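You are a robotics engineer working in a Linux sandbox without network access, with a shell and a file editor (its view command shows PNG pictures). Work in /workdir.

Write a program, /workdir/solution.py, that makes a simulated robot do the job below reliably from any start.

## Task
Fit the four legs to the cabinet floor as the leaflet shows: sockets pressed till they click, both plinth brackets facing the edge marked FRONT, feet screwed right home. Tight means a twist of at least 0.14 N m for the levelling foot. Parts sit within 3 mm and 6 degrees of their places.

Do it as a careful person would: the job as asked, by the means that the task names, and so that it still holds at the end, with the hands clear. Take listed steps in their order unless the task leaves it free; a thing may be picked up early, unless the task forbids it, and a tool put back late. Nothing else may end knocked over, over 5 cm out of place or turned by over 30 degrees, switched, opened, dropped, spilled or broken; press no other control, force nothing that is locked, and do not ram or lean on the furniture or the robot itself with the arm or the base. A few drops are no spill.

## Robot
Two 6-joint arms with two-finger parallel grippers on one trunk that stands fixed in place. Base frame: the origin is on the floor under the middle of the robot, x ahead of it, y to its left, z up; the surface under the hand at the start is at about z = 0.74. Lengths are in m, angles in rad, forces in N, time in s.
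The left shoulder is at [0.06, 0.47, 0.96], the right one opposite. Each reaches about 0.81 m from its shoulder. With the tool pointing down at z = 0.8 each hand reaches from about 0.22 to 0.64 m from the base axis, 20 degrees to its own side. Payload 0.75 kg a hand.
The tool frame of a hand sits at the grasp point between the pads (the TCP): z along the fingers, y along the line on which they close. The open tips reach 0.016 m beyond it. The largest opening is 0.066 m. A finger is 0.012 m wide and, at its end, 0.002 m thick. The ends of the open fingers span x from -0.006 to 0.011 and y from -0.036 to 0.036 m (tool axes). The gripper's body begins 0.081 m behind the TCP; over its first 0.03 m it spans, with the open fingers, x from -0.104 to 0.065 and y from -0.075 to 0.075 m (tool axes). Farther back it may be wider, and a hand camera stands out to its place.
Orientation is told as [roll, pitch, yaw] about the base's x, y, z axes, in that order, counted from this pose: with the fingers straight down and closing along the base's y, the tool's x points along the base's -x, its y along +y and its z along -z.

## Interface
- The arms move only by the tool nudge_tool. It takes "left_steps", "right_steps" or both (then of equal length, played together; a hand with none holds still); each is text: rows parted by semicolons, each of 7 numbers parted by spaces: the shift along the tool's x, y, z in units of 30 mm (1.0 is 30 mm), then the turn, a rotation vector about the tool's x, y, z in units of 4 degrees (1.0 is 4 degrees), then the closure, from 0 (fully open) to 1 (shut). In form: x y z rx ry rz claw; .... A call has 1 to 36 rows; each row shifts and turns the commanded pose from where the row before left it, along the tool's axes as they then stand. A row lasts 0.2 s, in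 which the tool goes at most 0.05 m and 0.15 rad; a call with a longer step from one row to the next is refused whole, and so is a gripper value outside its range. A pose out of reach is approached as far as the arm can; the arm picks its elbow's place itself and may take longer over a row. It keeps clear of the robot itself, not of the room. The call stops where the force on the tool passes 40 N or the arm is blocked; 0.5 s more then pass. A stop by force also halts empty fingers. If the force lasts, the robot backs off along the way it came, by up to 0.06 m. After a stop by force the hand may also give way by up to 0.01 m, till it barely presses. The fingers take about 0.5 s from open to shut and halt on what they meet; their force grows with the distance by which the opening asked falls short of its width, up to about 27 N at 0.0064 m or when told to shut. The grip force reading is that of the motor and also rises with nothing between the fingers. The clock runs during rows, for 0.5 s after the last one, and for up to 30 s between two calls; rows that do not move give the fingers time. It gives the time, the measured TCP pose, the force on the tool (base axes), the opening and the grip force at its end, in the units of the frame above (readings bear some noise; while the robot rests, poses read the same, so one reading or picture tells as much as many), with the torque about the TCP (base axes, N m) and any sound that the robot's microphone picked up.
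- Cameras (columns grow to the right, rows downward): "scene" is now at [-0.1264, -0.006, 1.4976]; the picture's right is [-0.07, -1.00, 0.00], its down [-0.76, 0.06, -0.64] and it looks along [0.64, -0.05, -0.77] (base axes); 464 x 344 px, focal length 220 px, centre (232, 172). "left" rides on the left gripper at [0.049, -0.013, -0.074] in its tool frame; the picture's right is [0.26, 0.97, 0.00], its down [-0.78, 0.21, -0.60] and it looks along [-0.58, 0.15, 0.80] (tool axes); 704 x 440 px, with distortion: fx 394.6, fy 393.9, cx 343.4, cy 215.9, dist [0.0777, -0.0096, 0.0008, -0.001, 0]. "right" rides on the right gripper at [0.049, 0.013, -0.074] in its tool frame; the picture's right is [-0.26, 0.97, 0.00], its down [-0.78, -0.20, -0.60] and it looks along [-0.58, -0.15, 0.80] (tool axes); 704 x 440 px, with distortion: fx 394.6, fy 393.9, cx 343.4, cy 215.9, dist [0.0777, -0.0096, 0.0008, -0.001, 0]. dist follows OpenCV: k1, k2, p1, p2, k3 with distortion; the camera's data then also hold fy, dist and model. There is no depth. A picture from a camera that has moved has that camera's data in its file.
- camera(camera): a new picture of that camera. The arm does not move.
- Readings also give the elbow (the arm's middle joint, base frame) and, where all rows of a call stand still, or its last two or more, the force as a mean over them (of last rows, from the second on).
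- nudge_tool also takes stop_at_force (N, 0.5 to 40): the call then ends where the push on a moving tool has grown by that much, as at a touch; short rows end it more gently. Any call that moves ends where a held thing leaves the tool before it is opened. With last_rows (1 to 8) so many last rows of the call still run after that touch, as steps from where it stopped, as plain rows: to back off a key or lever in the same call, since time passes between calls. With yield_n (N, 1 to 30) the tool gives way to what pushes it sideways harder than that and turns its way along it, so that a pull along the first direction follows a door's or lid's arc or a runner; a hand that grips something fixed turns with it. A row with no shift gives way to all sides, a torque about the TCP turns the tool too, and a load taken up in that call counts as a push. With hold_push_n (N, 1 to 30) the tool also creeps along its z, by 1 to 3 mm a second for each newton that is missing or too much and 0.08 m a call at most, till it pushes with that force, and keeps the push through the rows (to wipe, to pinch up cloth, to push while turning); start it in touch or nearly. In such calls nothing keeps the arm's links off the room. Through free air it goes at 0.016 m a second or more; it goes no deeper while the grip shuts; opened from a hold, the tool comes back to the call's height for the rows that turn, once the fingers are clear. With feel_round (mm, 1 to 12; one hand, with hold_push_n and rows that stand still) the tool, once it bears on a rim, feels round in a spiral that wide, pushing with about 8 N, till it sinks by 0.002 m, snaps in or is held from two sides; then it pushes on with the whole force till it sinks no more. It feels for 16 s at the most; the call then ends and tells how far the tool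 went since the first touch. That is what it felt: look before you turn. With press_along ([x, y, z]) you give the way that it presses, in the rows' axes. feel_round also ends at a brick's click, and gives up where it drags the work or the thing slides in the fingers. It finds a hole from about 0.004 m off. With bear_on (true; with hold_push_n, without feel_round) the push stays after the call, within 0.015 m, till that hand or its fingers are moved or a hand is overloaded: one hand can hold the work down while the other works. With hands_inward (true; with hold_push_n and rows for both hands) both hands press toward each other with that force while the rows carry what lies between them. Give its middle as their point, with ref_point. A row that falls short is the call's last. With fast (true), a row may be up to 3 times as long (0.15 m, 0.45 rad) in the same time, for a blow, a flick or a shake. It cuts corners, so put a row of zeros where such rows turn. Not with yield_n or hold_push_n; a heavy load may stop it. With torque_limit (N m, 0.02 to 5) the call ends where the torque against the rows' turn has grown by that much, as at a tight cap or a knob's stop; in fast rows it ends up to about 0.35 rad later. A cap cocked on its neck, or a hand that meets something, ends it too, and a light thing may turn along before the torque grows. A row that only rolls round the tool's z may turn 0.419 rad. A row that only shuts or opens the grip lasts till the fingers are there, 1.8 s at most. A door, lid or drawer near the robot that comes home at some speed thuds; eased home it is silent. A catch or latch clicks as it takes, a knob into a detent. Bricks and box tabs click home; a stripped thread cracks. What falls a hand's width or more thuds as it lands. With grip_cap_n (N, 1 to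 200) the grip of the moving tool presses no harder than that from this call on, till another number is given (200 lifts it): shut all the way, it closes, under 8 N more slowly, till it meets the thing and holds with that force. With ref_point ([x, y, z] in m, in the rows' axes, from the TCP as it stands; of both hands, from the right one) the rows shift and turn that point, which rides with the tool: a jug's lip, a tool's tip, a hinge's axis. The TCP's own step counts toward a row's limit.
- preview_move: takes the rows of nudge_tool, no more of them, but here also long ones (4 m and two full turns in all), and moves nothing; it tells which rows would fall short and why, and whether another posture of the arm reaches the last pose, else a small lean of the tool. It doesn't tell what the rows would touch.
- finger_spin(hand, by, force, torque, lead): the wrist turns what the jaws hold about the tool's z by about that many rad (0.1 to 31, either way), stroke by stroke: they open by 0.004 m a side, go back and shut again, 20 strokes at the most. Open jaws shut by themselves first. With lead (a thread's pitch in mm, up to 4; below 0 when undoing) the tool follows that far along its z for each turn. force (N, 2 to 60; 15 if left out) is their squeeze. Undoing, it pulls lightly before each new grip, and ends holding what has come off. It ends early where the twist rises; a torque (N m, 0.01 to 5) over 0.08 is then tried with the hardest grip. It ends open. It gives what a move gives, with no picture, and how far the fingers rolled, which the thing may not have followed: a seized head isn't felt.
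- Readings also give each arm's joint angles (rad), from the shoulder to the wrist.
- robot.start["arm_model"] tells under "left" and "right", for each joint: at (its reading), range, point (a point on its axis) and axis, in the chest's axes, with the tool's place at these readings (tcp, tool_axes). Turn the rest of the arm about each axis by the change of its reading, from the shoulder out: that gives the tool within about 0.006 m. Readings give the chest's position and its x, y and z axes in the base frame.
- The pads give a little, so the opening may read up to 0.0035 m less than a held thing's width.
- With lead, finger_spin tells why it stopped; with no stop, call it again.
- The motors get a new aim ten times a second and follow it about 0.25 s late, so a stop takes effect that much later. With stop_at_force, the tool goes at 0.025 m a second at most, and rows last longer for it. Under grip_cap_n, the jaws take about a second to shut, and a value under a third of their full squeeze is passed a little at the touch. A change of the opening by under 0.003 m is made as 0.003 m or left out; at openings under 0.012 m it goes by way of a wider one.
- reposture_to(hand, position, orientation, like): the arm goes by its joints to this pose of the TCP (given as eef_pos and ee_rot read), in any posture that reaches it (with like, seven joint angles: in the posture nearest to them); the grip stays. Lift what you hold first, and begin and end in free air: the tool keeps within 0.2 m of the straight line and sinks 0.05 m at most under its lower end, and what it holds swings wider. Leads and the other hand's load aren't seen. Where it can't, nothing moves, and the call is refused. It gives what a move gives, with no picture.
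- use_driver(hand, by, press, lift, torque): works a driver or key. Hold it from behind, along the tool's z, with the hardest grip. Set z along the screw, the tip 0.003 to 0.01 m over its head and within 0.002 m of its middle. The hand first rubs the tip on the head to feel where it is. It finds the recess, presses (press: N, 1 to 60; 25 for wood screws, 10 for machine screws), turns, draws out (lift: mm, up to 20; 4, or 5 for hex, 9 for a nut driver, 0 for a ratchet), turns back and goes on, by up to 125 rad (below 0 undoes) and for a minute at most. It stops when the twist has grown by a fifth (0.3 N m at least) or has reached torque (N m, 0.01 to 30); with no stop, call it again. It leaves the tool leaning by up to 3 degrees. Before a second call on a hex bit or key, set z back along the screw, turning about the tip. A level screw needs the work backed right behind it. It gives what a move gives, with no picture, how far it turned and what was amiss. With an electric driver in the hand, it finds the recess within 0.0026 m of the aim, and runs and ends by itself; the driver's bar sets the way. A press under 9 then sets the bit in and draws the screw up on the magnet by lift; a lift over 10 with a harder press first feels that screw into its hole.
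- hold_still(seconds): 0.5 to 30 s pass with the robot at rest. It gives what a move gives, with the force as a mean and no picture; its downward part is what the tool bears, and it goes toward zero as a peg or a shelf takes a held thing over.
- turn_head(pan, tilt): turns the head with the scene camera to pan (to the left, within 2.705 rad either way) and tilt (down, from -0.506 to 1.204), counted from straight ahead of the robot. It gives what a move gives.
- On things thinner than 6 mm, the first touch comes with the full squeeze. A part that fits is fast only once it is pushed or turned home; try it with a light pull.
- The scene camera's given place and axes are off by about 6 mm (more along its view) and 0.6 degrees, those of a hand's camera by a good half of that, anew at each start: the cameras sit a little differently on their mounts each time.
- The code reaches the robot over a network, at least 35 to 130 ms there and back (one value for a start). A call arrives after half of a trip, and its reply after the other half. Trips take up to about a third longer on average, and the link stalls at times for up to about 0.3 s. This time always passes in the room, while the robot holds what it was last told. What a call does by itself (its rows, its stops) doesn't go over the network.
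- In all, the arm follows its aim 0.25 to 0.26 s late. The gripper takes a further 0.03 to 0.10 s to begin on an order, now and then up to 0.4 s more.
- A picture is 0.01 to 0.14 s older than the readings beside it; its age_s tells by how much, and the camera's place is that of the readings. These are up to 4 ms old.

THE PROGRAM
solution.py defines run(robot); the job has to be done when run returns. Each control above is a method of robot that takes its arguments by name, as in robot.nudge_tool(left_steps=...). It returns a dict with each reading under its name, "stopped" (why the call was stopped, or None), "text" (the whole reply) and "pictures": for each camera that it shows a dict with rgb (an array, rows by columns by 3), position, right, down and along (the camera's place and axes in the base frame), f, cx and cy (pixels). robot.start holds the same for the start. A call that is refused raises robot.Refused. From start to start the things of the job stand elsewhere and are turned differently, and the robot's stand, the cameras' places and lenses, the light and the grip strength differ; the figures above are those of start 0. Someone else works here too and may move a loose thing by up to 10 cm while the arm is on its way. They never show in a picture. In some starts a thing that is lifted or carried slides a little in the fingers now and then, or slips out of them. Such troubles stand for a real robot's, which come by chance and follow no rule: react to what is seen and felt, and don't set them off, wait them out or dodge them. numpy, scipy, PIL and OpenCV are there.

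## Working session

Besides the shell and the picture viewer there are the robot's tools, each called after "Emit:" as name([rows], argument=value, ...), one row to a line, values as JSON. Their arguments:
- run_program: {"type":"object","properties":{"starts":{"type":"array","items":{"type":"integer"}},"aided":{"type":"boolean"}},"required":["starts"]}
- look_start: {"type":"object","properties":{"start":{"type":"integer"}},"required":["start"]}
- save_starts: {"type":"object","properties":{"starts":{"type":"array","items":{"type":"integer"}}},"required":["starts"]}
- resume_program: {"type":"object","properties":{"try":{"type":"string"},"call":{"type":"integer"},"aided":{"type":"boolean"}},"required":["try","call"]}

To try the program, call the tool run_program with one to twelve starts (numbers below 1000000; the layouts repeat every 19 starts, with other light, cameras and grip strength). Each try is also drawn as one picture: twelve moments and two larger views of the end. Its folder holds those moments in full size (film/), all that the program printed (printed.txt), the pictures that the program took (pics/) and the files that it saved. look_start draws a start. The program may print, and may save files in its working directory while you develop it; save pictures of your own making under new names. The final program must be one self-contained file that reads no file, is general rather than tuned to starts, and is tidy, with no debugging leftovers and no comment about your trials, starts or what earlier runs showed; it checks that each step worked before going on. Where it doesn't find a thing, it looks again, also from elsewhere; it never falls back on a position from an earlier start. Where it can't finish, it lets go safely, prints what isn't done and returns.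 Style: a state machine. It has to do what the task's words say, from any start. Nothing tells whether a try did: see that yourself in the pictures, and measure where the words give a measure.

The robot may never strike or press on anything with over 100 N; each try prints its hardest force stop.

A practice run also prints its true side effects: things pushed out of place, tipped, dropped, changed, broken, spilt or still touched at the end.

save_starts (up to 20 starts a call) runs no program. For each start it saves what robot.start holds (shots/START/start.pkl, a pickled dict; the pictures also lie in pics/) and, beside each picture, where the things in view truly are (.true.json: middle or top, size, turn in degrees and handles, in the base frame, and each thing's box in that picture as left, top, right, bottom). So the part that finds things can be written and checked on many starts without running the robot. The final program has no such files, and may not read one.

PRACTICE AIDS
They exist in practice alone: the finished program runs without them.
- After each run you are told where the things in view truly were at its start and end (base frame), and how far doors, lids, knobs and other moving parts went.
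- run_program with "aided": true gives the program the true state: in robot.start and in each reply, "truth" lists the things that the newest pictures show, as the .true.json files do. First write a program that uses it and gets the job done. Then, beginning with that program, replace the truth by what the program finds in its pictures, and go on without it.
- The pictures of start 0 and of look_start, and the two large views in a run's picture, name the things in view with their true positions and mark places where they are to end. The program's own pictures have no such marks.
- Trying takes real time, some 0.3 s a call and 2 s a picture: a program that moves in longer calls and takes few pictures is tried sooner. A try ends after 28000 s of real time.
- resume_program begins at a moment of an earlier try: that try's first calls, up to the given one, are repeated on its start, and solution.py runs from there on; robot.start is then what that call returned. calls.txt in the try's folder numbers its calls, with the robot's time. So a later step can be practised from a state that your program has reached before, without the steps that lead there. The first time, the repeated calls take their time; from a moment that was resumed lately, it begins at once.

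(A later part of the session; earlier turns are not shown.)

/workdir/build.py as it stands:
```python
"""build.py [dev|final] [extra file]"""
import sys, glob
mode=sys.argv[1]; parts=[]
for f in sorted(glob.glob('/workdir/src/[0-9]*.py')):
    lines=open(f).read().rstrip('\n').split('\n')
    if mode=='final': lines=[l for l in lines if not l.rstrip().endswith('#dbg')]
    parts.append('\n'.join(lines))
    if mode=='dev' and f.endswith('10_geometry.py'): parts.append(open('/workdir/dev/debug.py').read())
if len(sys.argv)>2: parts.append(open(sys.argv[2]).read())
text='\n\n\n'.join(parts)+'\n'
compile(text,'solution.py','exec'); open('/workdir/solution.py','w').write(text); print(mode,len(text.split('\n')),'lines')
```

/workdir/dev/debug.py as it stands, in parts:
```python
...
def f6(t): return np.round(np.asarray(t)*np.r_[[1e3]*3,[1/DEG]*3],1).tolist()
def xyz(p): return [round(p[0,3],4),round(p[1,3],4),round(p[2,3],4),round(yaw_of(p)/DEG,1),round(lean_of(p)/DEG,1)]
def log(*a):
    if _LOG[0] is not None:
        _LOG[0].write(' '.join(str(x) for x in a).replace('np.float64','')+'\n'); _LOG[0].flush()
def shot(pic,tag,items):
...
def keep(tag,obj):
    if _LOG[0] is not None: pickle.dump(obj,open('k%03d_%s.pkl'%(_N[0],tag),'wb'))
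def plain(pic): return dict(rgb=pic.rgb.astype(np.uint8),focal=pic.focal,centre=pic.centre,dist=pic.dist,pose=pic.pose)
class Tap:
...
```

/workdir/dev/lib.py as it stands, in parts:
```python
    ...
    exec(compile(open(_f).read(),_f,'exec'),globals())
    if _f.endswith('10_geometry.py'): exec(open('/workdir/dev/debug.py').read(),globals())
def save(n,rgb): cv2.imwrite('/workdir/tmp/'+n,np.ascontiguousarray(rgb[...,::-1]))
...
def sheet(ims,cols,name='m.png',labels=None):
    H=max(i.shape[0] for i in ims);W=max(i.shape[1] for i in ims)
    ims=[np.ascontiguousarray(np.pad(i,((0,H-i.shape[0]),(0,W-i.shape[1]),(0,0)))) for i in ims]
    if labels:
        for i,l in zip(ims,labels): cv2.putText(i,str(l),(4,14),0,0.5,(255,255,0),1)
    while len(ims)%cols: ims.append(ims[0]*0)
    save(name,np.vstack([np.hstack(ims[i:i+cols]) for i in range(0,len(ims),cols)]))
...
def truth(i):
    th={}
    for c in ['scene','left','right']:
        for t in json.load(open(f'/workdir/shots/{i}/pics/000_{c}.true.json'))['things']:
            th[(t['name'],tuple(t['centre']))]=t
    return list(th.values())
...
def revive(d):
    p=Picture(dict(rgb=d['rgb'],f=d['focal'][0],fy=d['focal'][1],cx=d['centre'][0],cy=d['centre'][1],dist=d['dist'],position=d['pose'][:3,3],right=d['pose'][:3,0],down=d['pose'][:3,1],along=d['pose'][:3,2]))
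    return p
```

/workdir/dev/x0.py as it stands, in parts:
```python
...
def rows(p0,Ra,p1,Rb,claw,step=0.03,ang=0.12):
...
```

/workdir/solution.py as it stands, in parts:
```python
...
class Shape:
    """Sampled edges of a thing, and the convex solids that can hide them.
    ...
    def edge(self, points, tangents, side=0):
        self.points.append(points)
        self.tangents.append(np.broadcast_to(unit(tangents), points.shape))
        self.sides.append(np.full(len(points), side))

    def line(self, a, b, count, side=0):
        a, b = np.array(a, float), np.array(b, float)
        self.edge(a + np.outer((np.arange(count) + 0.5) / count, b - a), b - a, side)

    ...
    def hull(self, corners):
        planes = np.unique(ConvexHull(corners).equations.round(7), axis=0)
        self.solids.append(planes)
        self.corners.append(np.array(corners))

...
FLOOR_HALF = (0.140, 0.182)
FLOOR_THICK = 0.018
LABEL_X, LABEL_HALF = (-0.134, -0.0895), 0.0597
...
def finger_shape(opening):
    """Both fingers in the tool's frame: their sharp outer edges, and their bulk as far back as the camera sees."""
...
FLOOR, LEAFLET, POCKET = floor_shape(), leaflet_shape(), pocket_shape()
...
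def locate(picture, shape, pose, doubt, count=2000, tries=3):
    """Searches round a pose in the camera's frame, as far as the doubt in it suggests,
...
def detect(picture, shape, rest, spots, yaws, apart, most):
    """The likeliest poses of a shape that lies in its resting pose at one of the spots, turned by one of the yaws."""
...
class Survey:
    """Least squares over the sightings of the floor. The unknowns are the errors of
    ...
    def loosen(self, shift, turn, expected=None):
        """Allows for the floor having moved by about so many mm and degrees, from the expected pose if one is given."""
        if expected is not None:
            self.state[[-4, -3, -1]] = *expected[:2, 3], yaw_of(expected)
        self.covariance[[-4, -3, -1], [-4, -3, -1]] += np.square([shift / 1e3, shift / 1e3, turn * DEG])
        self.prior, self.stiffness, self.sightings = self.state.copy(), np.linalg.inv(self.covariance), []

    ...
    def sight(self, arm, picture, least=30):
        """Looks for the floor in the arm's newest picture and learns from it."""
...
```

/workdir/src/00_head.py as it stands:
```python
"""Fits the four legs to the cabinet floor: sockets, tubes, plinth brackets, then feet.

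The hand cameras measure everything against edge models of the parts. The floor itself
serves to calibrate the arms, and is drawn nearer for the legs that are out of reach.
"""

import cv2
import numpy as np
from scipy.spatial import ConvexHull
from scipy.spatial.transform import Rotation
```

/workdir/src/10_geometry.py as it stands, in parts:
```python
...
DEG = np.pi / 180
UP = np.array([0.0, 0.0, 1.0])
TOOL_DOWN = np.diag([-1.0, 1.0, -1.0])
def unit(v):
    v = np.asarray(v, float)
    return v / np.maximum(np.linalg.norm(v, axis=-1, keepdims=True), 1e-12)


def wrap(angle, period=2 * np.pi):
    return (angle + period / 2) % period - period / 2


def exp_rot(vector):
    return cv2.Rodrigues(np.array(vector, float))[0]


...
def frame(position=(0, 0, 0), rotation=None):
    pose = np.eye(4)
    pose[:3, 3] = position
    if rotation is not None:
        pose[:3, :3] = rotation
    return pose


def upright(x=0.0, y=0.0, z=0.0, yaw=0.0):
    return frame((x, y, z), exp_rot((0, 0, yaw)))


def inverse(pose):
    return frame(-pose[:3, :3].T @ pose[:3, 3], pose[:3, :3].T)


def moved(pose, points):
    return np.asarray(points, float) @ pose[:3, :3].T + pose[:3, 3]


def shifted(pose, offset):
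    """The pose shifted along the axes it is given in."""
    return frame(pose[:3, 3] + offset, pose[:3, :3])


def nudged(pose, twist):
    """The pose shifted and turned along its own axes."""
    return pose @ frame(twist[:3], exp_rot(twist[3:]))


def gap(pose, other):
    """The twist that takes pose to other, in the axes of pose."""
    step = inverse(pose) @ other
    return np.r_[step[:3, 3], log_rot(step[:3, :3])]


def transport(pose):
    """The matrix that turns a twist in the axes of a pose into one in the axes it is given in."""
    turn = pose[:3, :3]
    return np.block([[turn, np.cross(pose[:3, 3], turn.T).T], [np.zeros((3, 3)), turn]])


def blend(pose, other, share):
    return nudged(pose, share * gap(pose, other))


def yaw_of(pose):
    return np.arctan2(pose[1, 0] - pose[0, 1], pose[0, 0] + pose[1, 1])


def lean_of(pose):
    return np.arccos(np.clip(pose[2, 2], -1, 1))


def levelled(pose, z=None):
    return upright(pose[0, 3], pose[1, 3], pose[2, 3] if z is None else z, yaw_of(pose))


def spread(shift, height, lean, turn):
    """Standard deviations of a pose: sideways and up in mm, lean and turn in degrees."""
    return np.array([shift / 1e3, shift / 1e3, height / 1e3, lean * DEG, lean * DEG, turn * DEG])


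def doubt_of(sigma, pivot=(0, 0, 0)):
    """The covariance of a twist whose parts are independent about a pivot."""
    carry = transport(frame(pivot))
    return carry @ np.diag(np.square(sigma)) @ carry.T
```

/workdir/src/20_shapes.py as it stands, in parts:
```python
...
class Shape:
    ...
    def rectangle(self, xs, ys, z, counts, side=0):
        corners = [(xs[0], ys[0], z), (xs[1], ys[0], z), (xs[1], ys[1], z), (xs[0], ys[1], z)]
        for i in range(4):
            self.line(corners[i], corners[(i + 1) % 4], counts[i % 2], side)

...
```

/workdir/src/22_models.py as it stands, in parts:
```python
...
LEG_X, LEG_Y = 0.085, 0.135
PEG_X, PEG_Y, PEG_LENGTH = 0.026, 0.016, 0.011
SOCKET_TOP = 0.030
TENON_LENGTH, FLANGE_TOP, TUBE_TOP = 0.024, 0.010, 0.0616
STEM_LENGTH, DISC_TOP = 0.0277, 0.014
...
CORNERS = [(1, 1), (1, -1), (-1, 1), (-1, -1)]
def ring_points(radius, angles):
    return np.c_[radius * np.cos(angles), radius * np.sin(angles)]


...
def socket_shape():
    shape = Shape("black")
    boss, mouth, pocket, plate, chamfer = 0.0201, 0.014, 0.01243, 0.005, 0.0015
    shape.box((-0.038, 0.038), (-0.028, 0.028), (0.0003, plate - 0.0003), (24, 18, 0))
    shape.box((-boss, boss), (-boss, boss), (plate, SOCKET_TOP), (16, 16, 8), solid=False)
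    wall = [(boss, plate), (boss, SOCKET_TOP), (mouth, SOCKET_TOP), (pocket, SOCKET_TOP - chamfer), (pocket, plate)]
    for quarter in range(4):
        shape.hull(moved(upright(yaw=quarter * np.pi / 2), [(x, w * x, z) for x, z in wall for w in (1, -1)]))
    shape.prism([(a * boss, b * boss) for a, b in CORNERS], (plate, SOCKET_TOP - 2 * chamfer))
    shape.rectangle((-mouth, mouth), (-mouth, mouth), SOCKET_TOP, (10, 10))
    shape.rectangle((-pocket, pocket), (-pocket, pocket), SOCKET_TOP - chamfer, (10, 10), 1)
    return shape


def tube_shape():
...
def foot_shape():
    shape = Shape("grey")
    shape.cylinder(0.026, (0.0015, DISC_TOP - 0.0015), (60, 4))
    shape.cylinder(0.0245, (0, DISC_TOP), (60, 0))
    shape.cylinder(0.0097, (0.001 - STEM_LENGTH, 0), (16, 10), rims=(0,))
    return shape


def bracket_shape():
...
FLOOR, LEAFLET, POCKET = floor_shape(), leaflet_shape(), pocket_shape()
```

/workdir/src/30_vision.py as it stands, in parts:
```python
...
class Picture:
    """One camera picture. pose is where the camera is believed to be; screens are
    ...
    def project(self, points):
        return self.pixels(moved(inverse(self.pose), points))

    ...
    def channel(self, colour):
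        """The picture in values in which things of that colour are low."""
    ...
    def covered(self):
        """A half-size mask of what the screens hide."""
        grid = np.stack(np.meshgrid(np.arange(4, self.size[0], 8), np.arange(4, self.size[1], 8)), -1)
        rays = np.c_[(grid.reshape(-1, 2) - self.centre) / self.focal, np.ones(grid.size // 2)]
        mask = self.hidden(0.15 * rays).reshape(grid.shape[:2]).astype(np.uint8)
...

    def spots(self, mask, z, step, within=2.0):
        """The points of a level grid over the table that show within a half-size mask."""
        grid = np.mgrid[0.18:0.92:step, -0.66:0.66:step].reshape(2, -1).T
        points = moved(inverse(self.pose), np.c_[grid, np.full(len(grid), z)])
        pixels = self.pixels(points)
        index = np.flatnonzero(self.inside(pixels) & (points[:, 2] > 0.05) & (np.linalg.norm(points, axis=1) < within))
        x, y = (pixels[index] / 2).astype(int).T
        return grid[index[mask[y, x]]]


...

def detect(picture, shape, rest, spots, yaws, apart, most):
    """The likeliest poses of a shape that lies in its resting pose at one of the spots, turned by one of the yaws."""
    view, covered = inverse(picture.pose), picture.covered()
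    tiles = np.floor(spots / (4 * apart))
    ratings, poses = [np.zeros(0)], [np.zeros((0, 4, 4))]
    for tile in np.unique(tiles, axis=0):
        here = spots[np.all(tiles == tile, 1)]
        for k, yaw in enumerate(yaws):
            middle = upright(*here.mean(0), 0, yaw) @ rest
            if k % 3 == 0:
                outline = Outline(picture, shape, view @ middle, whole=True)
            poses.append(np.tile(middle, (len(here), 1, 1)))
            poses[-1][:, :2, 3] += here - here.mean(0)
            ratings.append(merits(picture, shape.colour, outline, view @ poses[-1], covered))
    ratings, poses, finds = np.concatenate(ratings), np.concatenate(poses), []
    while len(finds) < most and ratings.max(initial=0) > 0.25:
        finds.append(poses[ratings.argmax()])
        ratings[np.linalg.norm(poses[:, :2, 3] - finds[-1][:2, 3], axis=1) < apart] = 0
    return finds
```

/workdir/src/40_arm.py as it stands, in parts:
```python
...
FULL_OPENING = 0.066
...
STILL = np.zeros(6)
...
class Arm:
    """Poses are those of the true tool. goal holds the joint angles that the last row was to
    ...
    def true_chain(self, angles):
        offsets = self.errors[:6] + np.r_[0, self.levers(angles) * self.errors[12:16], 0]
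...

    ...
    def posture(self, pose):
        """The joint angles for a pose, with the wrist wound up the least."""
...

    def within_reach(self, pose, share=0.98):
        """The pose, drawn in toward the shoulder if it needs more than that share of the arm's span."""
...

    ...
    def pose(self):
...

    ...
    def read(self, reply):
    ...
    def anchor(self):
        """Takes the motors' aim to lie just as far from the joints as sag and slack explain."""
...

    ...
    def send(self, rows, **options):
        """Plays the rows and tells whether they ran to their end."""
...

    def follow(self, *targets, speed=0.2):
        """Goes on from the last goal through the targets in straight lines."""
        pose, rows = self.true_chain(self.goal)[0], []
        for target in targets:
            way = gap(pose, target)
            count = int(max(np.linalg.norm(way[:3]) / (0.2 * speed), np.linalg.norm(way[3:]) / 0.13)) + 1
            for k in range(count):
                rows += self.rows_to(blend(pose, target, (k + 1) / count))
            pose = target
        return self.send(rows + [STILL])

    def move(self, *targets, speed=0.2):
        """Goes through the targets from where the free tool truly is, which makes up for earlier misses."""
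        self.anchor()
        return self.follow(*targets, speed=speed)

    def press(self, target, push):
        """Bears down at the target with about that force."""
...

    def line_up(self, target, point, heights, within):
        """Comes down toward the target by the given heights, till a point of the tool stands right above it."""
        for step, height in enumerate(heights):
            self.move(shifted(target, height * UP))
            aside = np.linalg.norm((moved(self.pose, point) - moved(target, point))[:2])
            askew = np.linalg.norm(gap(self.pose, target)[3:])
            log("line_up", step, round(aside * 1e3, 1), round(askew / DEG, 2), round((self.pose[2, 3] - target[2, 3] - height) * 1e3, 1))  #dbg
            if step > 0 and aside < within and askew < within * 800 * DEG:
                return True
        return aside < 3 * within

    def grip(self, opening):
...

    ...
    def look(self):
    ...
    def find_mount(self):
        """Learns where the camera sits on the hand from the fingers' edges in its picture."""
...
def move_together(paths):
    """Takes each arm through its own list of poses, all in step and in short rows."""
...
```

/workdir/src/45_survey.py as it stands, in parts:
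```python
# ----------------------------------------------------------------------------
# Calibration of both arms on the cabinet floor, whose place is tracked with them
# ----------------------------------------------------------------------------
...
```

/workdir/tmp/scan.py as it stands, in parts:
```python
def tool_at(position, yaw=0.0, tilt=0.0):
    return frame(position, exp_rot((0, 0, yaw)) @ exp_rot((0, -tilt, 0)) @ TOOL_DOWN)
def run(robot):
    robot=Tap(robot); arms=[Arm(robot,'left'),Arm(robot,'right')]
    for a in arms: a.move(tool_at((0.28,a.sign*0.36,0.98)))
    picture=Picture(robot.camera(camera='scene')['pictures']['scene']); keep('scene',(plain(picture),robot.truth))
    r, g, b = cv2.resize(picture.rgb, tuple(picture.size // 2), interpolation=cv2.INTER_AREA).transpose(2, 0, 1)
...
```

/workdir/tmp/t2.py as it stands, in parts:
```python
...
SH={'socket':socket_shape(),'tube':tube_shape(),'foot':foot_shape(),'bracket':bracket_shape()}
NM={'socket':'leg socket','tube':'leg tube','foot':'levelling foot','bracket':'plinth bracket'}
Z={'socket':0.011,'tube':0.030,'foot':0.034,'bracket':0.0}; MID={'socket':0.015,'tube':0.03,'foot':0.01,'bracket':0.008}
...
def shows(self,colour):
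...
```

```bash
cd /workdir && python3 - <<'E'
def sub(path,old,new):
    s=open(path).read(); assert s.count(old)==1,(path,old,s.count(old)); open(path,'w').write(s.replace(old,new))
sub('src/30_vision.py','''    def spots(self, mask''','''    def shows(self, colour):
        """A half-size mask of where there may be something of that colour."""
        free = ~self.covered()

        def low(name, by):
            layer = cv2.resize(self.channel(name)[0], tuple(self.size // 2), interpolation=cv2.INTER_AREA)
            return free & (layer < np.percentile(layer[free], 60) - by)

        if colour == "blue":
            r, _, b = cv2.resize(self.rgb, tuple(self.size // 2), interpolation=cv2.INTER_AREA).transpose(2, 0, 1)
            return cv2.dilate(np.uint8(b > 1.25 * r + 10), np.ones((3, 3))) > 0
        if colour == "grey":
            mask, share = low("black", -9) & ~low("black", 0.75) & (low("grey", 0.25) | low("black", 0.15)), 0.5
        else:
            mask, share = (low("black", 0.4), 0.5) if colour == "black" else (low("orange", 0.25), 0.15)
        return cv2.GaussianBlur(np.float32(mask), (0, 0), 5) > share

    def spots(self, mask''')
sub('src/30_vision.py','low("black", -9) & ~low("black", 0.75) &','~low("black", 0.75) &')
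sub('src/22_models.py','''    shape.rectangle((-mouth, mouth)''','''    shape.corners += [np.array([(a * PEG_X, b * PEG_Y, -PEG_LENGTH)]) for a, b in CORNERS]
    shape.rectangle((-mouth, mouth)''')
sub('src/10_geometry.py','''def inverse(pose):''','''def tool_at(position, yaw=0.0, tilt=0.0):
    """A tool that points down, or forward by its tilt, and faces the way of its yaw."""
    return frame(position, exp_rot((0, 0, yaw)) @ exp_rot((0, -tilt, 0)) @ TOOL_DOWN)


def inverse(pose):''')
sub('src/10_geometry.py','''def nudged(pose, twist):''','''def raised(pose, height):
    return shifted(pose, height * UP)


def apart(pose, other):
    return np.linalg.norm(pose[:3, 3] - other[:3, 3])


def nudged(pose, twist):''')
s=open('src/30_vision.py').read()
s=s.replace("spots, yaws, apart, most):","spots, yaws, spacing, most):").replace("(4 * apart)","(4 * spacing)").replace("axis=1) < apart]","axis=1) < spacing]")
open('src/30_vision.py','w').write(s)
sub('src/40_arm.py',"self.move(shifted(target, height * UP))","self.move(raised(target, height))")
E
cat > src/50_kinds.py <<'E'
# ----------------------------------------------------------------------------
# The kinds of part, and the ways to hold them
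# ----------------------------------------------------------------------------

PAD = np.array([0.0033, 0, 0.008])
THREAD_PITCH, THREAD_LENGTH = 3.0, 0.0117


class Kind:
    """seat is how high the part's frame stands over the floor once it is put in, lead how
    far it slides to get there, and pushes are the forces that are tried on it in turn.
    It is held at grip_height, from the given turns, and tilted by at most fit_tilt when put in."""

    def __init__(self, name, shape, legs, symmetry, seat, lead, pushes, width, grip_height, turns, fit_tilt, racked=None):
        self.name, self.shape, self.legs, self.symmetry = name, shape, legs, symmetry
        self.seat, self.lead, self.pushes = seat, lead, pushes
        self.width, self.fit_tilt, self.racked = width, fit_tilt * DEG, racked
        self.corners = np.vstack(shape.corners)
        self.centre = np.array([0, 0, grip_height])
        self.round = symmetry > 2
        tilts = np.array([0, 8, 15, 22, 29, 36, 43]) * DEG
        self.grips = np.array([tool_at(self.centre, turn * DEG, tilt) @ frame(-PAD) for turn in turns for tilt in tilts])
        self.awkward = np.repeat(list(turns.values()), len(tilts))
        self.rests = [self.resting(np.eye(4))]

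    def resting(self, pose):
        """The pose lifted or lowered till the part touches the level z = 0."""
        return raised(pose, -moved(pose, self.corners)[:, 2].min())

    def misfit(self, grips):
        """What it costs to put the part in with these grips."""
        tilt = np.arccos(np.clip(-grips[..., 2, 2], -1, 1))
        return np.where(tilt < self.fit_tilt, 2 * (tilt / self.fit_tilt) ** 2, np.inf)


LEGS = [(-1, 1), (-1, -1), (1, 1), (1, -1)]
FRONT_LEGS = LEGS[:2]
ALL_ROUND = dict.fromkeys(range(0, 360, 15), 0.0)
SOCKET = Kind("socket", socket_shape(), LEGS, symmetry=2, seat=0.0, lead=PEG_LENGTH, pushes=(12, 22, 30, 35, 45),
              width=0.040, grip_height=0.021, turns={0: 0.0, 180: 0.0, 90: 0.2, 270: 0.2}, fit_tilt=18)
TUBE = Kind("tube", tube_shape(), LEGS, symmetry=4, seat=SOCKET_TOP, lead=TENON_LENGTH, pushes=(12, 22, 30),
            width=0.032, grip_height=0.040, turns=ALL_ROUND, fit_tilt=18, racked=0.030)
BRACKET = Kind("bracket", bracket_shape(), FRONT_LEGS, symmetry=1, seat=SOCKET_TOP + FLANGE_TOP,
               lead=TUBE_TOP - FLANGE_TOP, pushes=(3, 10), width=0.042, grip_height=0.011,
               turns={side + off: (off / 25) ** 2 for side in (0, 180) for off in range(-33, 34, 11)}, fit_tilt=26)
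FOOT = Kind("foot", foot_shape(), LEGS, symmetry=12, seat=SOCKET_TOP + TUBE_TOP + THREAD_LENGTH,
            lead=STEM_LENGTH - THREAD_LENGTH, pushes=(2, 6), width=0.052, grip_height=0.008, turns=ALL_ROUND,
            fit_tilt=26, racked=0.034)
KINDS = [SOCKET, TUBE, BRACKET, FOOT]


class Part:
    """A part that lies loose, or stands in the rack. merit tells how well it was seen."""

    def __init__(self, kind, pose, racked=False, merit=0.0):
        self.kind, self.pose, self.racked, self.merit = kind, pose, racked, merit

    def things(self, table):
        return [(self.kind.shape, self.pose)] + [(POCKET, levelled(self.pose, table))] * self.racked
E
cat > src/55_planner.py <<'E'
# ----------------------------------------------------------------------------
# Choosing grips and ways that the arms can reach without touching anything
# ----------------------------------------------------------------------------

def hand_points():
    """Points on the open hand, with some room to spare round all but the fingertips."""
    points = []
    for share in (0, 0.15, 0.35, 0.6, 1.0):
        xs = np.array([-0.0014, 0.0035, 0.0083]) + share * np.array([-0.021, 0, 0.013])
        ys = FULL_OPENING / 2 + np.array([0, 0.002]) + share * np.array([0.005, 0.024])
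        points += [(x, w * y, 0.016 - 0.051 * share) for x in xs for y in ys for w in (1, -1)]
    points += [(x, y, -0.075) for x in np.linspace(-0.108, 0.069, 7) for y in np.linspace(-0.08, 0.08, 6)]
    points += [(x, y, -0.111) for x in (-0.11, 0.071) for y in np.linspace(-0.08, 0.08, 6)]
    points += [(x, y, z) for x, z in ((0.035, -0.056), (0.072, -0.066)) for y in (-0.035, 0, 0.035)]
    points += [(x, y, z) for z in (-0.16, -0.22) for x, y in ring_points(0.06, np.arange(8) * np.pi / 4)]
    return np.array(points)


HAND = hand_points()


class Terrain:
    """The height of everything on the table, on a grid, with each thing widened by a margin."""
    CELL, CORNER, SIZE = 0.004, np.array([0.0, -0.8]), np.array([280, 400])

    def __init__(self, table, things, margin):
        heights = np.full(self.SIZE, table, np.float32)
        solids = [moved(pose, corners) for shape, pose in things for corners in shape.corners]
        for corners in sorted(solids, key=lambda corners: corners[:, 2].max()):
            outline = cv2.convexHull(np.ascontiguousarray(self.cells(corners)[:, ::-1]))
            cv2.fillConvexPoly(heights, outline, max(corners[:, 2].max(), table))
        width = 2 * round(margin / self.CELL) + 1
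        self.heights = cv2.dilate(heights, cv2.getStructuringElement(cv2.MORPH_ELLIPSE, (width, width)))

    def cells(self, points):
        return np.clip(np.rint((points[..., :2] - self.CORNER) / self.CELL), 0, self.SIZE - 1).astype(np.int32)

    def clearance(self, poses, points):
        """For each pose, how high the lowest of its points stands over what is under it."""
        placed = points @ poses[..., :3, :3].swapaxes(-1, -2) + poses[..., None, :3, 3]
        cells = self.cells(placed)
        return (placed[..., 2] - self.heights[cells[..., 0], cells[..., 1]]).min(-1)


def effort(arm, tools, terrain):
    """What it costs the arm to work with its tool at each of these poses; endless where it cannot."""
    wrist = arm.wrist(tools)
    stretch = np.linalg.norm(wrist + 0.015 * UP, axis=-1) / arm.span
    outward = unit(wrist * (1, 1, 0))
    slope = np.arcsin(unit(wrist)[..., 2]) - np.arccos(np.minimum(stretch, 1))
    under = outward * np.sin(slope)[..., None] - UP * np.cos(slope)[..., None]
    across = np.cross(UP, outward)
    bend, sway = np.sum(tools[..., :3, 2] * under, -1), np.sum(tools[..., :3, 2] * across, -1)
    roll = np.arctan2(-np.sum(tools[..., :3, 1] * outward, -1), np.sum(tools[..., :3, 1] * across, -1))
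    lean = np.arccos(np.clip(-tools[..., 2, 2], -1, 1))
    cost = (np.maximum(stretch - 0.88, 0) / 0.06) ** 2 + (lean / (20 * DEG)) ** 2 + 0.5 * (roll / (90 * DEG)) ** 2
    cost += (np.maximum(0.5 - bend, 0) / 0.2) ** 2
    fine = (stretch < 0.972) & (stretch > 0.35) & (bend > 0.12 + 0.2 * np.abs(sway)) & (np.abs(roll) < 125 * DEG)
    fine[fine] = terrain.clearance(tools[fine], HAND) > 0
    return np.where(fine, cost, np.inf)


class Routes:
    """The cheapest ways for a part into one of the open seats, if need be by way of
    setting it down on the floor and taking it anew, with another grip or hand."""
    STOPS = [(-0.10, 0), (-0.10, 0.035), (-0.10, -0.035), (-0.065, 0), (-0.03, 0)]
    REGRASP = 4.0

    def __init__(self, arms, terrain, kind, floor, seats):
        self.kind, self.terrain = kind, terrain
        turns = np.arange(kind.symmetry) * 2 * np.pi / kind.symmetry
        self.legs = [leg for leg in seats for _ in turns]
        homes = [pose @ upright(yaw=turn) for pose in seats.values() for turn in turns]
        stops = np.array([floor @ upright(x, y, 0, yaw * DEG) @ rest for rest in kind.rests
                          for x, y in self.STOPS for yaw in range(0, 360, 15)])
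        self.places = np.concatenate([homes, stops[terrain.clearance(stops, kind.corners) > -0.001]])
        self.home = np.arange(len(self.places)) < len(homes)
        self.to_go = np.where(self.home, 0.0, np.inf)
        efforts = {arm: effort(arm, self.places[:, None] @ kind.grips, terrain) for arm in arms}
        for _ in range(1 + len(kind.rests)):
            ahead = self.to_go[:, None] + np.where(self.home[:, None], kind.misfit(kind.grips), 0)
            self.onward = {arm: (efforts[arm] + ahead).min(0) + kind.awkward for arm in arms}
            taken = np.min([(efforts[arm] + self.onward[arm]).min(1) for arm in arms], 0)
            self.to_go = np.where(self.home, 0.0, taken + self.REGRASP)

    def take(self, pose, terrain):
        """The cost, arm and grip of the best way to take the part from where it lies."""
        costs = {arm: effort(arm, pose @ self.kind.grips, terrain) + onward for arm, onward in self.onward.items()}
        arm = min(costs, key=lambda arm: costs[arm].min())
        return costs[arm].min(), arm, self.kind.grips[costs[arm].argmin()]

    def put(self, arm, grip):
        """The cost and pose of the best place for the part as it is held, and its leg if that is a seat."""
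        costs = effort(arm, self.places @ grip, self.terrain) + np.where(self.home, self.kind.misfit(grip), self.to_go)
        best = costs.argmin()
        return costs[best], self.places[best], self.legs[best] if self.home[best] else None


def way_over(arm, target, terrain, points, lowest):
    """Poses that lead up, across and down to the target with the points of the tool clear of everything."""
    start, turning = arm.pose, arm.posture(target) - arm.angles
    count = int(max(apart(start, target) / 0.038, np.linalg.norm(turning[3:]) / 0.2)) + 1
    path = np.array([frame(start[:3, 3] + share * (target[:3, 3] - start[:3, 3]),
                           arm.true_chain(arm.angles + share * turning)[0][:3, :3]) for share in np.linspace(0, 1, count + 1)])
    height = max((path[:, 2, 3] - terrain.clearance(path, points)).max() + 0.012, lowest)
    path = [arm.within_reach(raised(pose, max(height - pose[2, 3], 0))) for pose in path]
    return path[:1] + path + path[-1:] + [target]
E
cat > tmp/t3.py <<'E'
import sys; sys.path.insert(0,'dev')
from lib import *
class R: pass
NM={'socket':'leg socket','tube':'leg tube','foot':'levelling foot','bracket':'plinth bracket'}
Z={'socket':0.751,'tube':0.770,'foot':0.774,'bracket':0.74}
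for s in range(19):
    r=R(); r.start=start(s); arms=[Arm(r,'left'),Arm(r,'right')]; T=truth(s)
    tp=lambda t,z: upright(*t['centre'][:2],z,(t['yaw']+90)*DEG)
    F=tp([t for t in T if t['name']=='cabinet floor'][0],0.758)
    loose=[Part(k,tp(t,Z[k.name]),k.racked is not None) for k in KINDS for t in T if t['name']==NM[k.name]]
    pockets=[(POCKET,levelled(p.pose,0.74)) for p in loose if p.racked]
    fitted=[]; out=[]; t0=time.time()
    seat=lambda k,l: F@upright(l[0]*LEG_X,l[1]*LEG_Y,k.seat)
    def terr(skip): return Terrain(0.74,[(FLOOR,F)]+pockets+[(p.kind.shape,p.pose) for p in loose if p is not skip]+[(k.shape,seat(k,l)) for k,l in fitted],0.006)
    for k in KINDS:
        out.append(k.name[0].upper()+':')
        for n in range(len(k.legs)):
            if k is SOCKET and n==2: F=upright(0.42,0,0.758,0)
            seats={l:seat(k,l) for l in k.legs if (k,l) not in fitted and (l[0]<0 or len(fitted)>=2)}
            ro=Routes(arms,terr(None),k,F,seats)
            opts=[(ro.take(p.pose,terr(p)),p) for p in loose if p.kind is k]
            (c,arm,g),p=min(opts,key=lambda o:o[0][0]+15*apart(o[1].pose,F))
            if not np.isfinite(c): out.append('FAIL'); loose.remove(p); continue
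            txt='%.0f'%c
            for hop in range(4):
                c2,P,leg=ro.put(arm,g); txt+=arm.side[0].upper()+'%d'%round(np.arccos(-g[2,2])/DEG)
                if leg: break
                p.pose=P; c,arm,g=ro.take(P,terr(p))
            out.append(txt+'>%d'%LEGS.index(leg)); loose.remove(p); fitted.append((k,leg))
    print(s,'%.1fs'%(time.time()-t0),' '.join(out))
E
python3 tmp/t3.py
```

```text
0 2.2s S: 0L0>0 7L15R0>1 1L0>2 5L0R0>3 T: 0R0>1 1R8>3 4R0L0>0 5R8L8>2 B: 4L15>0 14L36R0>1 F: 0R0>1 1R8>3 4R0L0>0 6R15L8>2
1 2.1s S: 0L0>0 8L15R8>1 1L0>2 5L0R0>3 T: 0R0>1 1R8>3 5R15L0>0 9R22L8>2 B: 5L22>0 8L22R0>1 F: 0R0>1 1R8>3 5R8L0>0 8R22L8>2
2 2.0s S: 1L0>0 10L22R8>1 1L0>2 5L0R0>3 T: 0R0>1 1R8>3 5R8L0>0 8R22L8>2 B: 5L22>0 12L29R0>1 F: 0R0>1 1R8>3 4R0L0>0 6R15L8>2
3 1.9s S: 1L0>0 9L15R8>1 1L0>2 5L0R0>3 T: 0R0>1 1R8>3 5R8L0>0 8R22L8>2 B: 6L22>0 11L22R0>1 F: 0R0>1 1R8>3 4R8L0>0 7R15L8>2
4 2.1s S: 0L0>0 10L15R8>1 1L0>2 5L0R0>3 T: 0R0>1 1R8>3 4R0L0>0 6R15L8>2 B: 6L22>0 9L22R0>1 F: 0R0>1 1R8>3 4R0L0>0 5R8L8>2
5 2.1s S: 0L0>0 8L15R8>1 1L0>2 5L0R0>3 T: 0R0>1 1R8>3 4R0L0>0 6R15L8>2 B: 4L15>0 7L15R0>1 F: 0R0>1 1R8>3 4R0L0>0 5R8L8>2
6 2.0s S: 1L8>0 11L22R8>1 1L0>2 5L0R0>3 T: 0R0>1 1R8>3 5R15L0>0 9R22L8>2 B: 6L22>0 8L15R0>1 F: 0R0>1 1R8>3 4R0L0>0 6R15L8>2
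7 2.0s S: 0L0>0 8L15R8>1 1L0>2 5L0R0>3 T: 0R0>1 1R8>3 4R0L0>0 6R15L8>2 B: 4L15>0 16L43R0>1 F: 0R0>1 1R8>3 4R0L0>0 5R8L8>2
8 1.9s S: 0L0>0 6L15R0>1 1L0>2 5L0R0>3 T: 0R0>1 1R8>3 4R0L0>0 6R15L8>2 B: 3L8>0 13L36R0>1 F: 0R0>1 1R8>3 4R0L0>0 6R8L8>2
9 2.1s S: 0L0>0 11L15R15>1 1L0>2 5L0R0>3 T: 0R0>1 1R8>3 5R8L0>0 8R22L8>2 B: 12L29R0>1 11L29L0>0 F: 0R0>1 1R8>3 4R0L0>0 6R15L8>2
10 2.0s S: 1L0>0 10L22R8>1 1L0>2 5L0R0>3 T: 0R0>1 1R8>3 5R8L0>0 8R22L8>2 B: 11L29R0>1 13L36L0>0 F: 0R0>1 1R8>3 4R8L0>0 7R15L8>2
11 1.9s S: 0L0>0 9L15R8>1 1L0>2 5L0R0>3 T: 0R0>1 1R8>3 4R0L0>0 6R15L8>2 B: 7L22>0 9L22R0>1 F: 0R0>1 1R8>3 4R0L0>0 5R8L8>2
12 2.1s S: 0L0>0 4L0R0>1 1L0>2 5L0R0>3 T: 0R0>1 1R8>3 4R0L0>0 6R8L8>2 B: 11L29L0>0 13L36R0>1 F: 0R0>1 1R8>3 4R0L0>0 5R8L8>2
13 1.9s S: 0L0>0 7L15R8>1 1L0>2 5L0R0>3 T: 0R0>1 1R8>3 5R8L0>0 8R22L8>2 B: 4L15>0 7L15R0>1 F: 0R0>1 1R8>3 4R0L0>0 6R15L8>2
14 1.8s S: 0L0>0 9L15R8>1 1L0>2 5L0R0>3 T: 0R0>1 1R8>3 4R8L0>0 8R15L8>2 B: 3L15>0 10L22R0>1 F: 0R0>1 1R8>3 4R0L0>0 6R15L8>2
15 2.0s S: 0L0>0 8L15R8>1 1L0>2 5L0R0>3 T: 0R0>1 1R8>3 5R15L0>0 11R29L8>2 B: 2L8>0 14L36R0>1 F: 0R0>1 1R8>3 5R15L0>0 10R29L8>2
16 1.8s S: 0L0>0 10L15R15>1 1L0>2 5L0R0>3 T: 0R0>1 1R8>3 5R8L0>0 9R22L8>2 B: 5L15>0 9L22R0>1 F: 0R0>1 1R8>3 5R8L0>0 8R22L8>2
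17 2.1s S: 0L0>0 9L22R8>1 1L0>2 5L0R0>3 T: 0R0>1 1R8>3 5R8L0>0 8R22L8>2 B: 3L15>0 12L29R0>1 F: 0R0>1 1R8>3 4R0L0>0 7R15L8>2
18 2.0s S: 0L0>0 8L15R8>1 1L0>2 5L0R0>3 T: 0R0>1 1R8>3 5R8L0>0 8R22L8>2 B: 2L8>0 13L36R0>1 F: 0R0>1 1R8>3 4R8L0>0 8R22L8>2
```

```bash
cd /workdir && python3 - <<'E'
import sys; sys.path.insert(0,'dev')
from lib import *
ims=[]
for s in (0,5):
    p=Picture(start(s)['pictures']['scene']); im=cv2.resize((255*(p.rgb/255)**0.5).astype(np.uint8),None,fx=2,fy=2,interpolation=cv2.INTER_CUBIC)
    for z,c in ((0.76,(0,255,0)),(0.833,(255,0,0))):
        for y in (0.47,-0.47):
            q=p.project(np.c_[ring_points(0.09,np.linspace(0,6.28,40))+(0.06,y),np.full(40,z)])
            for u in q: cv2.circle(im,tuple((u*2).astype(int)),1,c,-1)
        for x in (0.15,0.2):
            for u in p.project(np.c_[np.full(30,x),np.linspace(-0.4,0.4,30),np.full(30,z)]): cv2.circle(im,tuple((u*2).astype(int)),2,c,-1)
    ims.append(im[330:])
sheet(ims,1)
E
```

```text
(no output)
```

View /workdir/tmp/m.png

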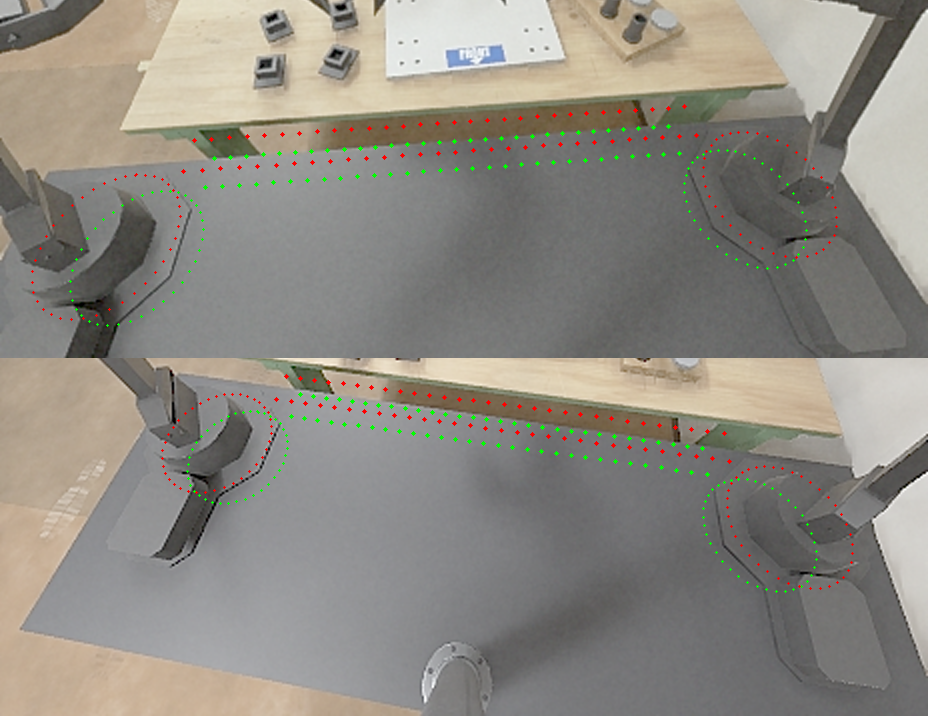

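```bash
cd /workdir && python3 - <<'E'
def sub(path,old,new):
    s=open(path).read(); assert s.count(old)==1,(path,old,s.count(old)); open(path,'w').write(s.replace(old,new))
sub('src/55_planner.py','''        heights = np.full(self.SIZE, table, np.float32)
''','''        heights = np.full(self.SIZE, table, np.float32)
        heights[:round(self.DECK_EDGE / self.CELL)] = self.DECK_TOP
''')
sub('src/55_planner.py','''np.array([280, 400])
''','''np.array([280, 400])
    DECK_EDGE, DECK_TOP = 0.175, 0.84
''')
sub('src/55_planner.py','''        self.kind, self.terrain = kind, terrain
''','''        self.kind, self.terrain, self.floor = kind, terrain, floor
''')
sub('src/55_planner.py','''    def __init__(self, arms, terrain, kind, floor, seats):''','''    def __init__(self, arms, terrain, kind, floor, legs):''')
sub('src/55_planner.py','''        self.legs = [leg for leg in seats for _ in turns]
        homes = [pose @ upright(yaw=turn) for pose in seats.values() for turn in turns]
''','''        self.legs = [leg for leg in legs for _ in turns]
        homes = [floor @ on_leg(leg, kind.seat, turn) for leg in legs for turn in turns]
''')
sub('src/55_planner.py','''        """The cost and pose of the best place for the part as it is held, and its leg if that is a seat."""''','''        """For the part as it is held: the cost of its best place, that place on the floor, and its leg if it is a seat."""''')
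sub('src/55_planner.py',"return costs[best], self.places[best], self.legs","return costs[best], inverse(self.floor) @ self.places[best], self.legs")
sub('src/50_kinds.py','''        self.centre = np.array''','''        self.bulk = Shape(shape.colour)
        self.bulk.hull(self.corners)
        self.centre = np.array''')
s=open('src/50_kinds.py').read()
s=s[:s.index('class Part:')]+'''def on_leg(leg, height, yaw=0.0):
    """A pose on a leg's axis, in the floor's frame."""
    return upright(leg[0] * LEG_X, leg[1] * LEG_Y, height, yaw)


class Part:
    """A part on the bench. merit tells how well it was seen; once it is fitted it has a
    leg, and a place in the floor's frame."""

    def __init__(self, kind, pose, racked=False, merit=0.0):
        self.kind, self.pose, self.racked, self.merit = kind, pose, racked, merit
        self.leg = self.place = None
        self.fast = False

    @property
    def middle(self):
        return moved(self.pose, self.kind.centre)
'''
open('src/50_kinds.py','w').write(s)
E
cat > src/60_bench.py <<'E'
# ----------------------------------------------------------------------------
# What is known of the bench
# ----------------------------------------------------------------------------

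TABLE_HEIGHT = 0.74


def find_in_scene(picture, shape, rest, spots, yaws, least):
    """The level pose at which a large shape best fits the head camera's picture, or None."""
    doubt = doubt_of(spread(10, 6, 1, 3))
    fits = [locate(picture, shape, inverse(picture.pose) @ pose, doubt, 300, 1)
            for pose in detect(picture, shape, rest, spots, yaws * DEG, 0.05, 4)]
    best = max(fits, key=lambda fit: fit.support, default=None)
    log("scene", [round(fit.match, 2) for fit in fits], best and xyz(picture.pose @ best.pose))  #dbg
    return levelled(picture.pose @ best.pose, rest[2, 3]) if best and best.match > least else None


def find_floor(picture):
    top = TABLE_HEIGHT + FLOOR_THICK
    labels = picture.spots(picture.shows("blue"), top, 0.012)
    return find_in_scene(picture, FLOOR, frame((-np.mean(LABEL_X), 0, top)), labels, np.arange(-90, 90, 5), 0.5)


def find_leaflet(picture):
    spots = np.mgrid[0.55:0.92:0.015, -0.3:0.3:0.015].reshape(2, -1).T
    return find_in_scene(picture, LEAFLET, frame((0, 0, TABLE_HEIGHT)), spots, np.arange(-24, 25, 4), 0.6)


class Bench:
    """The floor, the parts that are not in a hand, and what else stands on the table."""

    def __init__(self, survey, leaflet):
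        self.survey = survey
        self.fixtures = [] if leaflet is None else [(LEAFLET, leaflet)]
        self.known, self.pockets = [], []

    @property
    def floor(self):
        return self.survey.floor

    @property
    def table(self):
        return self.floor[2, 3] - FLOOR_THICK

    @property
    def parts(self):
        for part in self.known:
            if part.leg:
                part.pose = self.floor @ part.place
        return self.known

    def loose(self, kind=None):
        return [part for part in self.parts if not part.leg and kind in (None, part.kind)]

    def fitted(self, kind, leg):
        return next((part for part in self.parts if part.kind is kind and part.leg == leg), None)

    def missing(self):
        return [kind for kind in KINDS if sum(part.kind is kind for part in self.known) < len(kind.legs)]

    def forget(self, point, radius):
        """Drops what was known of the loose things round a point."""
        self.known = [part for part in self.parts if part.leg or np.linalg.norm((part.middle - point)[:2]) > radius]

    def pocket(self, part):
        return POCKET, levelled(part.pose, self.table)

    def terrain(self, margin=0.006, without=(), floor=True):
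        parts = [part for part in self.parts if floor or not part.leg]
        things = [(part.kind.shape, part.pose) for part in parts if part not in without]
        things += [self.pocket(part) for part in parts if part.racked] + self.pockets + self.fixtures
        return Terrain(self.table, things + [(FLOOR, self.floor)] * floor, margin)

    def on_floor(self, spots):
        return np.all(np.abs(moved(inverse(self.floor), np.c_[spots, np.zeros(len(spots))])[:, :2]) < FLOOR_HALF, 1)

    def screened(self, picture, target=None):
        """The picture with screens for the parts that may hide the target, or the floor."""
        view, screened = inverse(picture.pose), copy.copy(picture)
        near = [part for part in self.parts if part is not target
                and np.linalg.norm(part.middle - (target.middle if target else self.floor[:3, 3])) < (0.12 if target else 0.35)]
        screened.screens = picture.screens + [(part.kind.bulk, view @ part.pose, 0.0 if target else 0.002) for part in near]
        if target and target.racked:
            screened.screens.append((POCKET, view @ self.pocket(target)[1], 0.0))
        return screened

    def sight_floor(self, arm, picture):
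        found = self.survey.sight(arm, self.screened(picture))
        picture.pose = arm.pose @ arm.mount
        return found

    def examine(self, picture, part, shift, turn, height=0.7, count=1500):
        """Fits a part near where it is expected, within about so many mm and degrees."""
        level = transport(frame(rotation=part.pose[:3, :3].T))
        upright_round = part.kind.round and lean_of(part.pose) < 10 * DEG
        turn = 0.1 if upright_round and (part.kind is FOOT or part.racked or part.leg) else turn
        doubt = level @ doubt_of(spread(shift, height, 0.4, turn)) @ level.T
        fit = locate(self.screened(picture, part), part.kind.shape, inverse(picture.pose) @ part.pose, doubt, count, 1 + (count > 500))
        fit.seen = picture.pose @ fit.pose
        return fit

    def confirm(self, picture, part, shift=8, turn=6, count=1500):
        """Looks for a loose part where it is expected, and corrects its place."""
        fit = self.examine(picture, part, shift, turn, count=count)
        log("confirm", part.kind.name, round(fit.match, 2), int(fit.support), f6(gap(part.pose, fit.seen)))  #dbg
        if count > 500: shot(picture, part.kind.name, [(part.kind.shape, fit.pose)])  #dbg
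        if fit.match < 0.55 or fit.support < 50:
            return False
        part.pose = slid(part.pose, fit.seen)
        return True

    def square_rack(self, parts):
        """The tubes' square ends are hidden in the rack, but they are turned like its rows."""
        ways = [complex(*(a.pose - b.pose)[:2, 3]) for a in parts for b in parts if a is not b and a.kind is b.kind]
        if ways:
            yaw = np.angle(sum(way ** 4 / abs(way) ** 2 for way in ways)) / 4
            for part in self.loose():
                if part.racked:
                    turn = wrap(yaw - yaw_of(part.pose), np.pi / 2)
                    part.pose = part.pose @ upright(yaw=turn)
            log("rack yaw", round(yaw / DEG, 1), len(ways))  #dbg

    def candidates(self, picture, kind, toppled):
        """Parts of a kind that may be in the picture, in the rack or resting on the table or the floor."""
        mask = picture.shows(kind.shape.colour)
        rests = [(rest, level) for rest in (kind.rests if toppled else kind.rests[:1]) for level in (0, FLOOR_THICK)]
        if kind.racked:
            rests = [(frame((0, 0, kind.racked)), None)] + rests * toppled
        for rest, level in rests:
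            rest = raised(rest, self.table + (level or 0))
            middle = moved(rest, kind.centre)
            spots = picture.spots(mask, middle[2], 0.004, 0.55)
            spots = spots[self.on_floor(spots) == bool(level)]
            turns = kind.symmetry if abs(rest[2, 2]) > 0.99 else 1
            yaws = [0.0] if kind.round and turns > 1 else np.arange(0, 360 / turns, 10) * DEG
            for pose in detect(picture, kind.shape, shifted(rest, middle * (-1, -1, 0)), spots, yaws, 0.025, len(kind.legs) + 2):
                yield Part(kind, pose, level is None)

    def take_stock(self, picture, toppled=False):
        """Adds the parts that the picture shows, where no better seen one is known."""
        for kind in self.missing():
            for part in self.candidates(picture, kind, toppled):
                rivals = [other for other in self.parts if np.linalg.norm((other.middle - part.middle)[:2]) < 0.035]
                if any(other.leg or other.merit > 0.8 for other in rivals):
                    continue
                known, self.known = self.known, [other for other in self.known if other not in rivals]
                fit = self.examine(picture, part, 3, 6, count=150)
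                part.pose, part.merit = slid(part.pose, fit.seen), fit.match * min(fit.support / 100, 1)
                found = fit.match > 0.68 and part.merit > max([0.55] + [other.merit for other in rivals])
                self.known = self.known + [part] if found else known
                if found: log("stock", kind.name, part.racked, round(fit.match, 2), int(fit.support), xyz(part.pose))  #dbg
        self.square_rack([part for part in self.loose() if part.racked])
        shot(picture, "stock", [(part.kind.shape, inverse(picture.pose) @ part.pose) for part in self.parts])  #dbg
        keep("stock", (plain(picture), self.floor, picture.screens[0][1]))  #dbg

    def work_place(self, arms):
        """Where the floor has to lie for all legs to be in easy reach, without being drawn into anything."""
        floor, terrain = self.floor, self.terrain(margin=0.008, floor=False)
        rim = raised(np.eye(4), 0.002 - FLOOR_THICK)
        rim = moved(rim, np.vstack(FLOOR.points[:4]))
        options = np.mgrid[0.38:0.47:0.01, -0.08:0.081:0.01, -15:16:3].reshape(3, -1).T
        places = np.array([upright(x, y, floor[2, 3], yaw * DEG) for x, y, yaw in options])
        stretch = np.max([np.min([np.linalg.norm(arm.wrist(places @ on_leg(leg, FOOT.seat + 0.02) @ tool_at((0, 0, 0))), axis=1)
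                                  / arm.span for arm in arms], 0) for leg in LEGS], 0)
        blocked = sum(terrain.clearance(floor + share * (places - floor), rim) < 0 for share in np.linspace(0.2, 1, 5))
        way = np.linalg.norm((places - floor)[:, :2, 3], axis=1) + 0.1 * np.abs(options[:, 2] * DEG - yaw_of(floor))
        best = np.argmin(100 * np.maximum(stretch - 0.935, 0) + 3 * blocked + 10 * way)
        log("work place", options[best], round(stretch[best], 3), blocked[best])  #dbg
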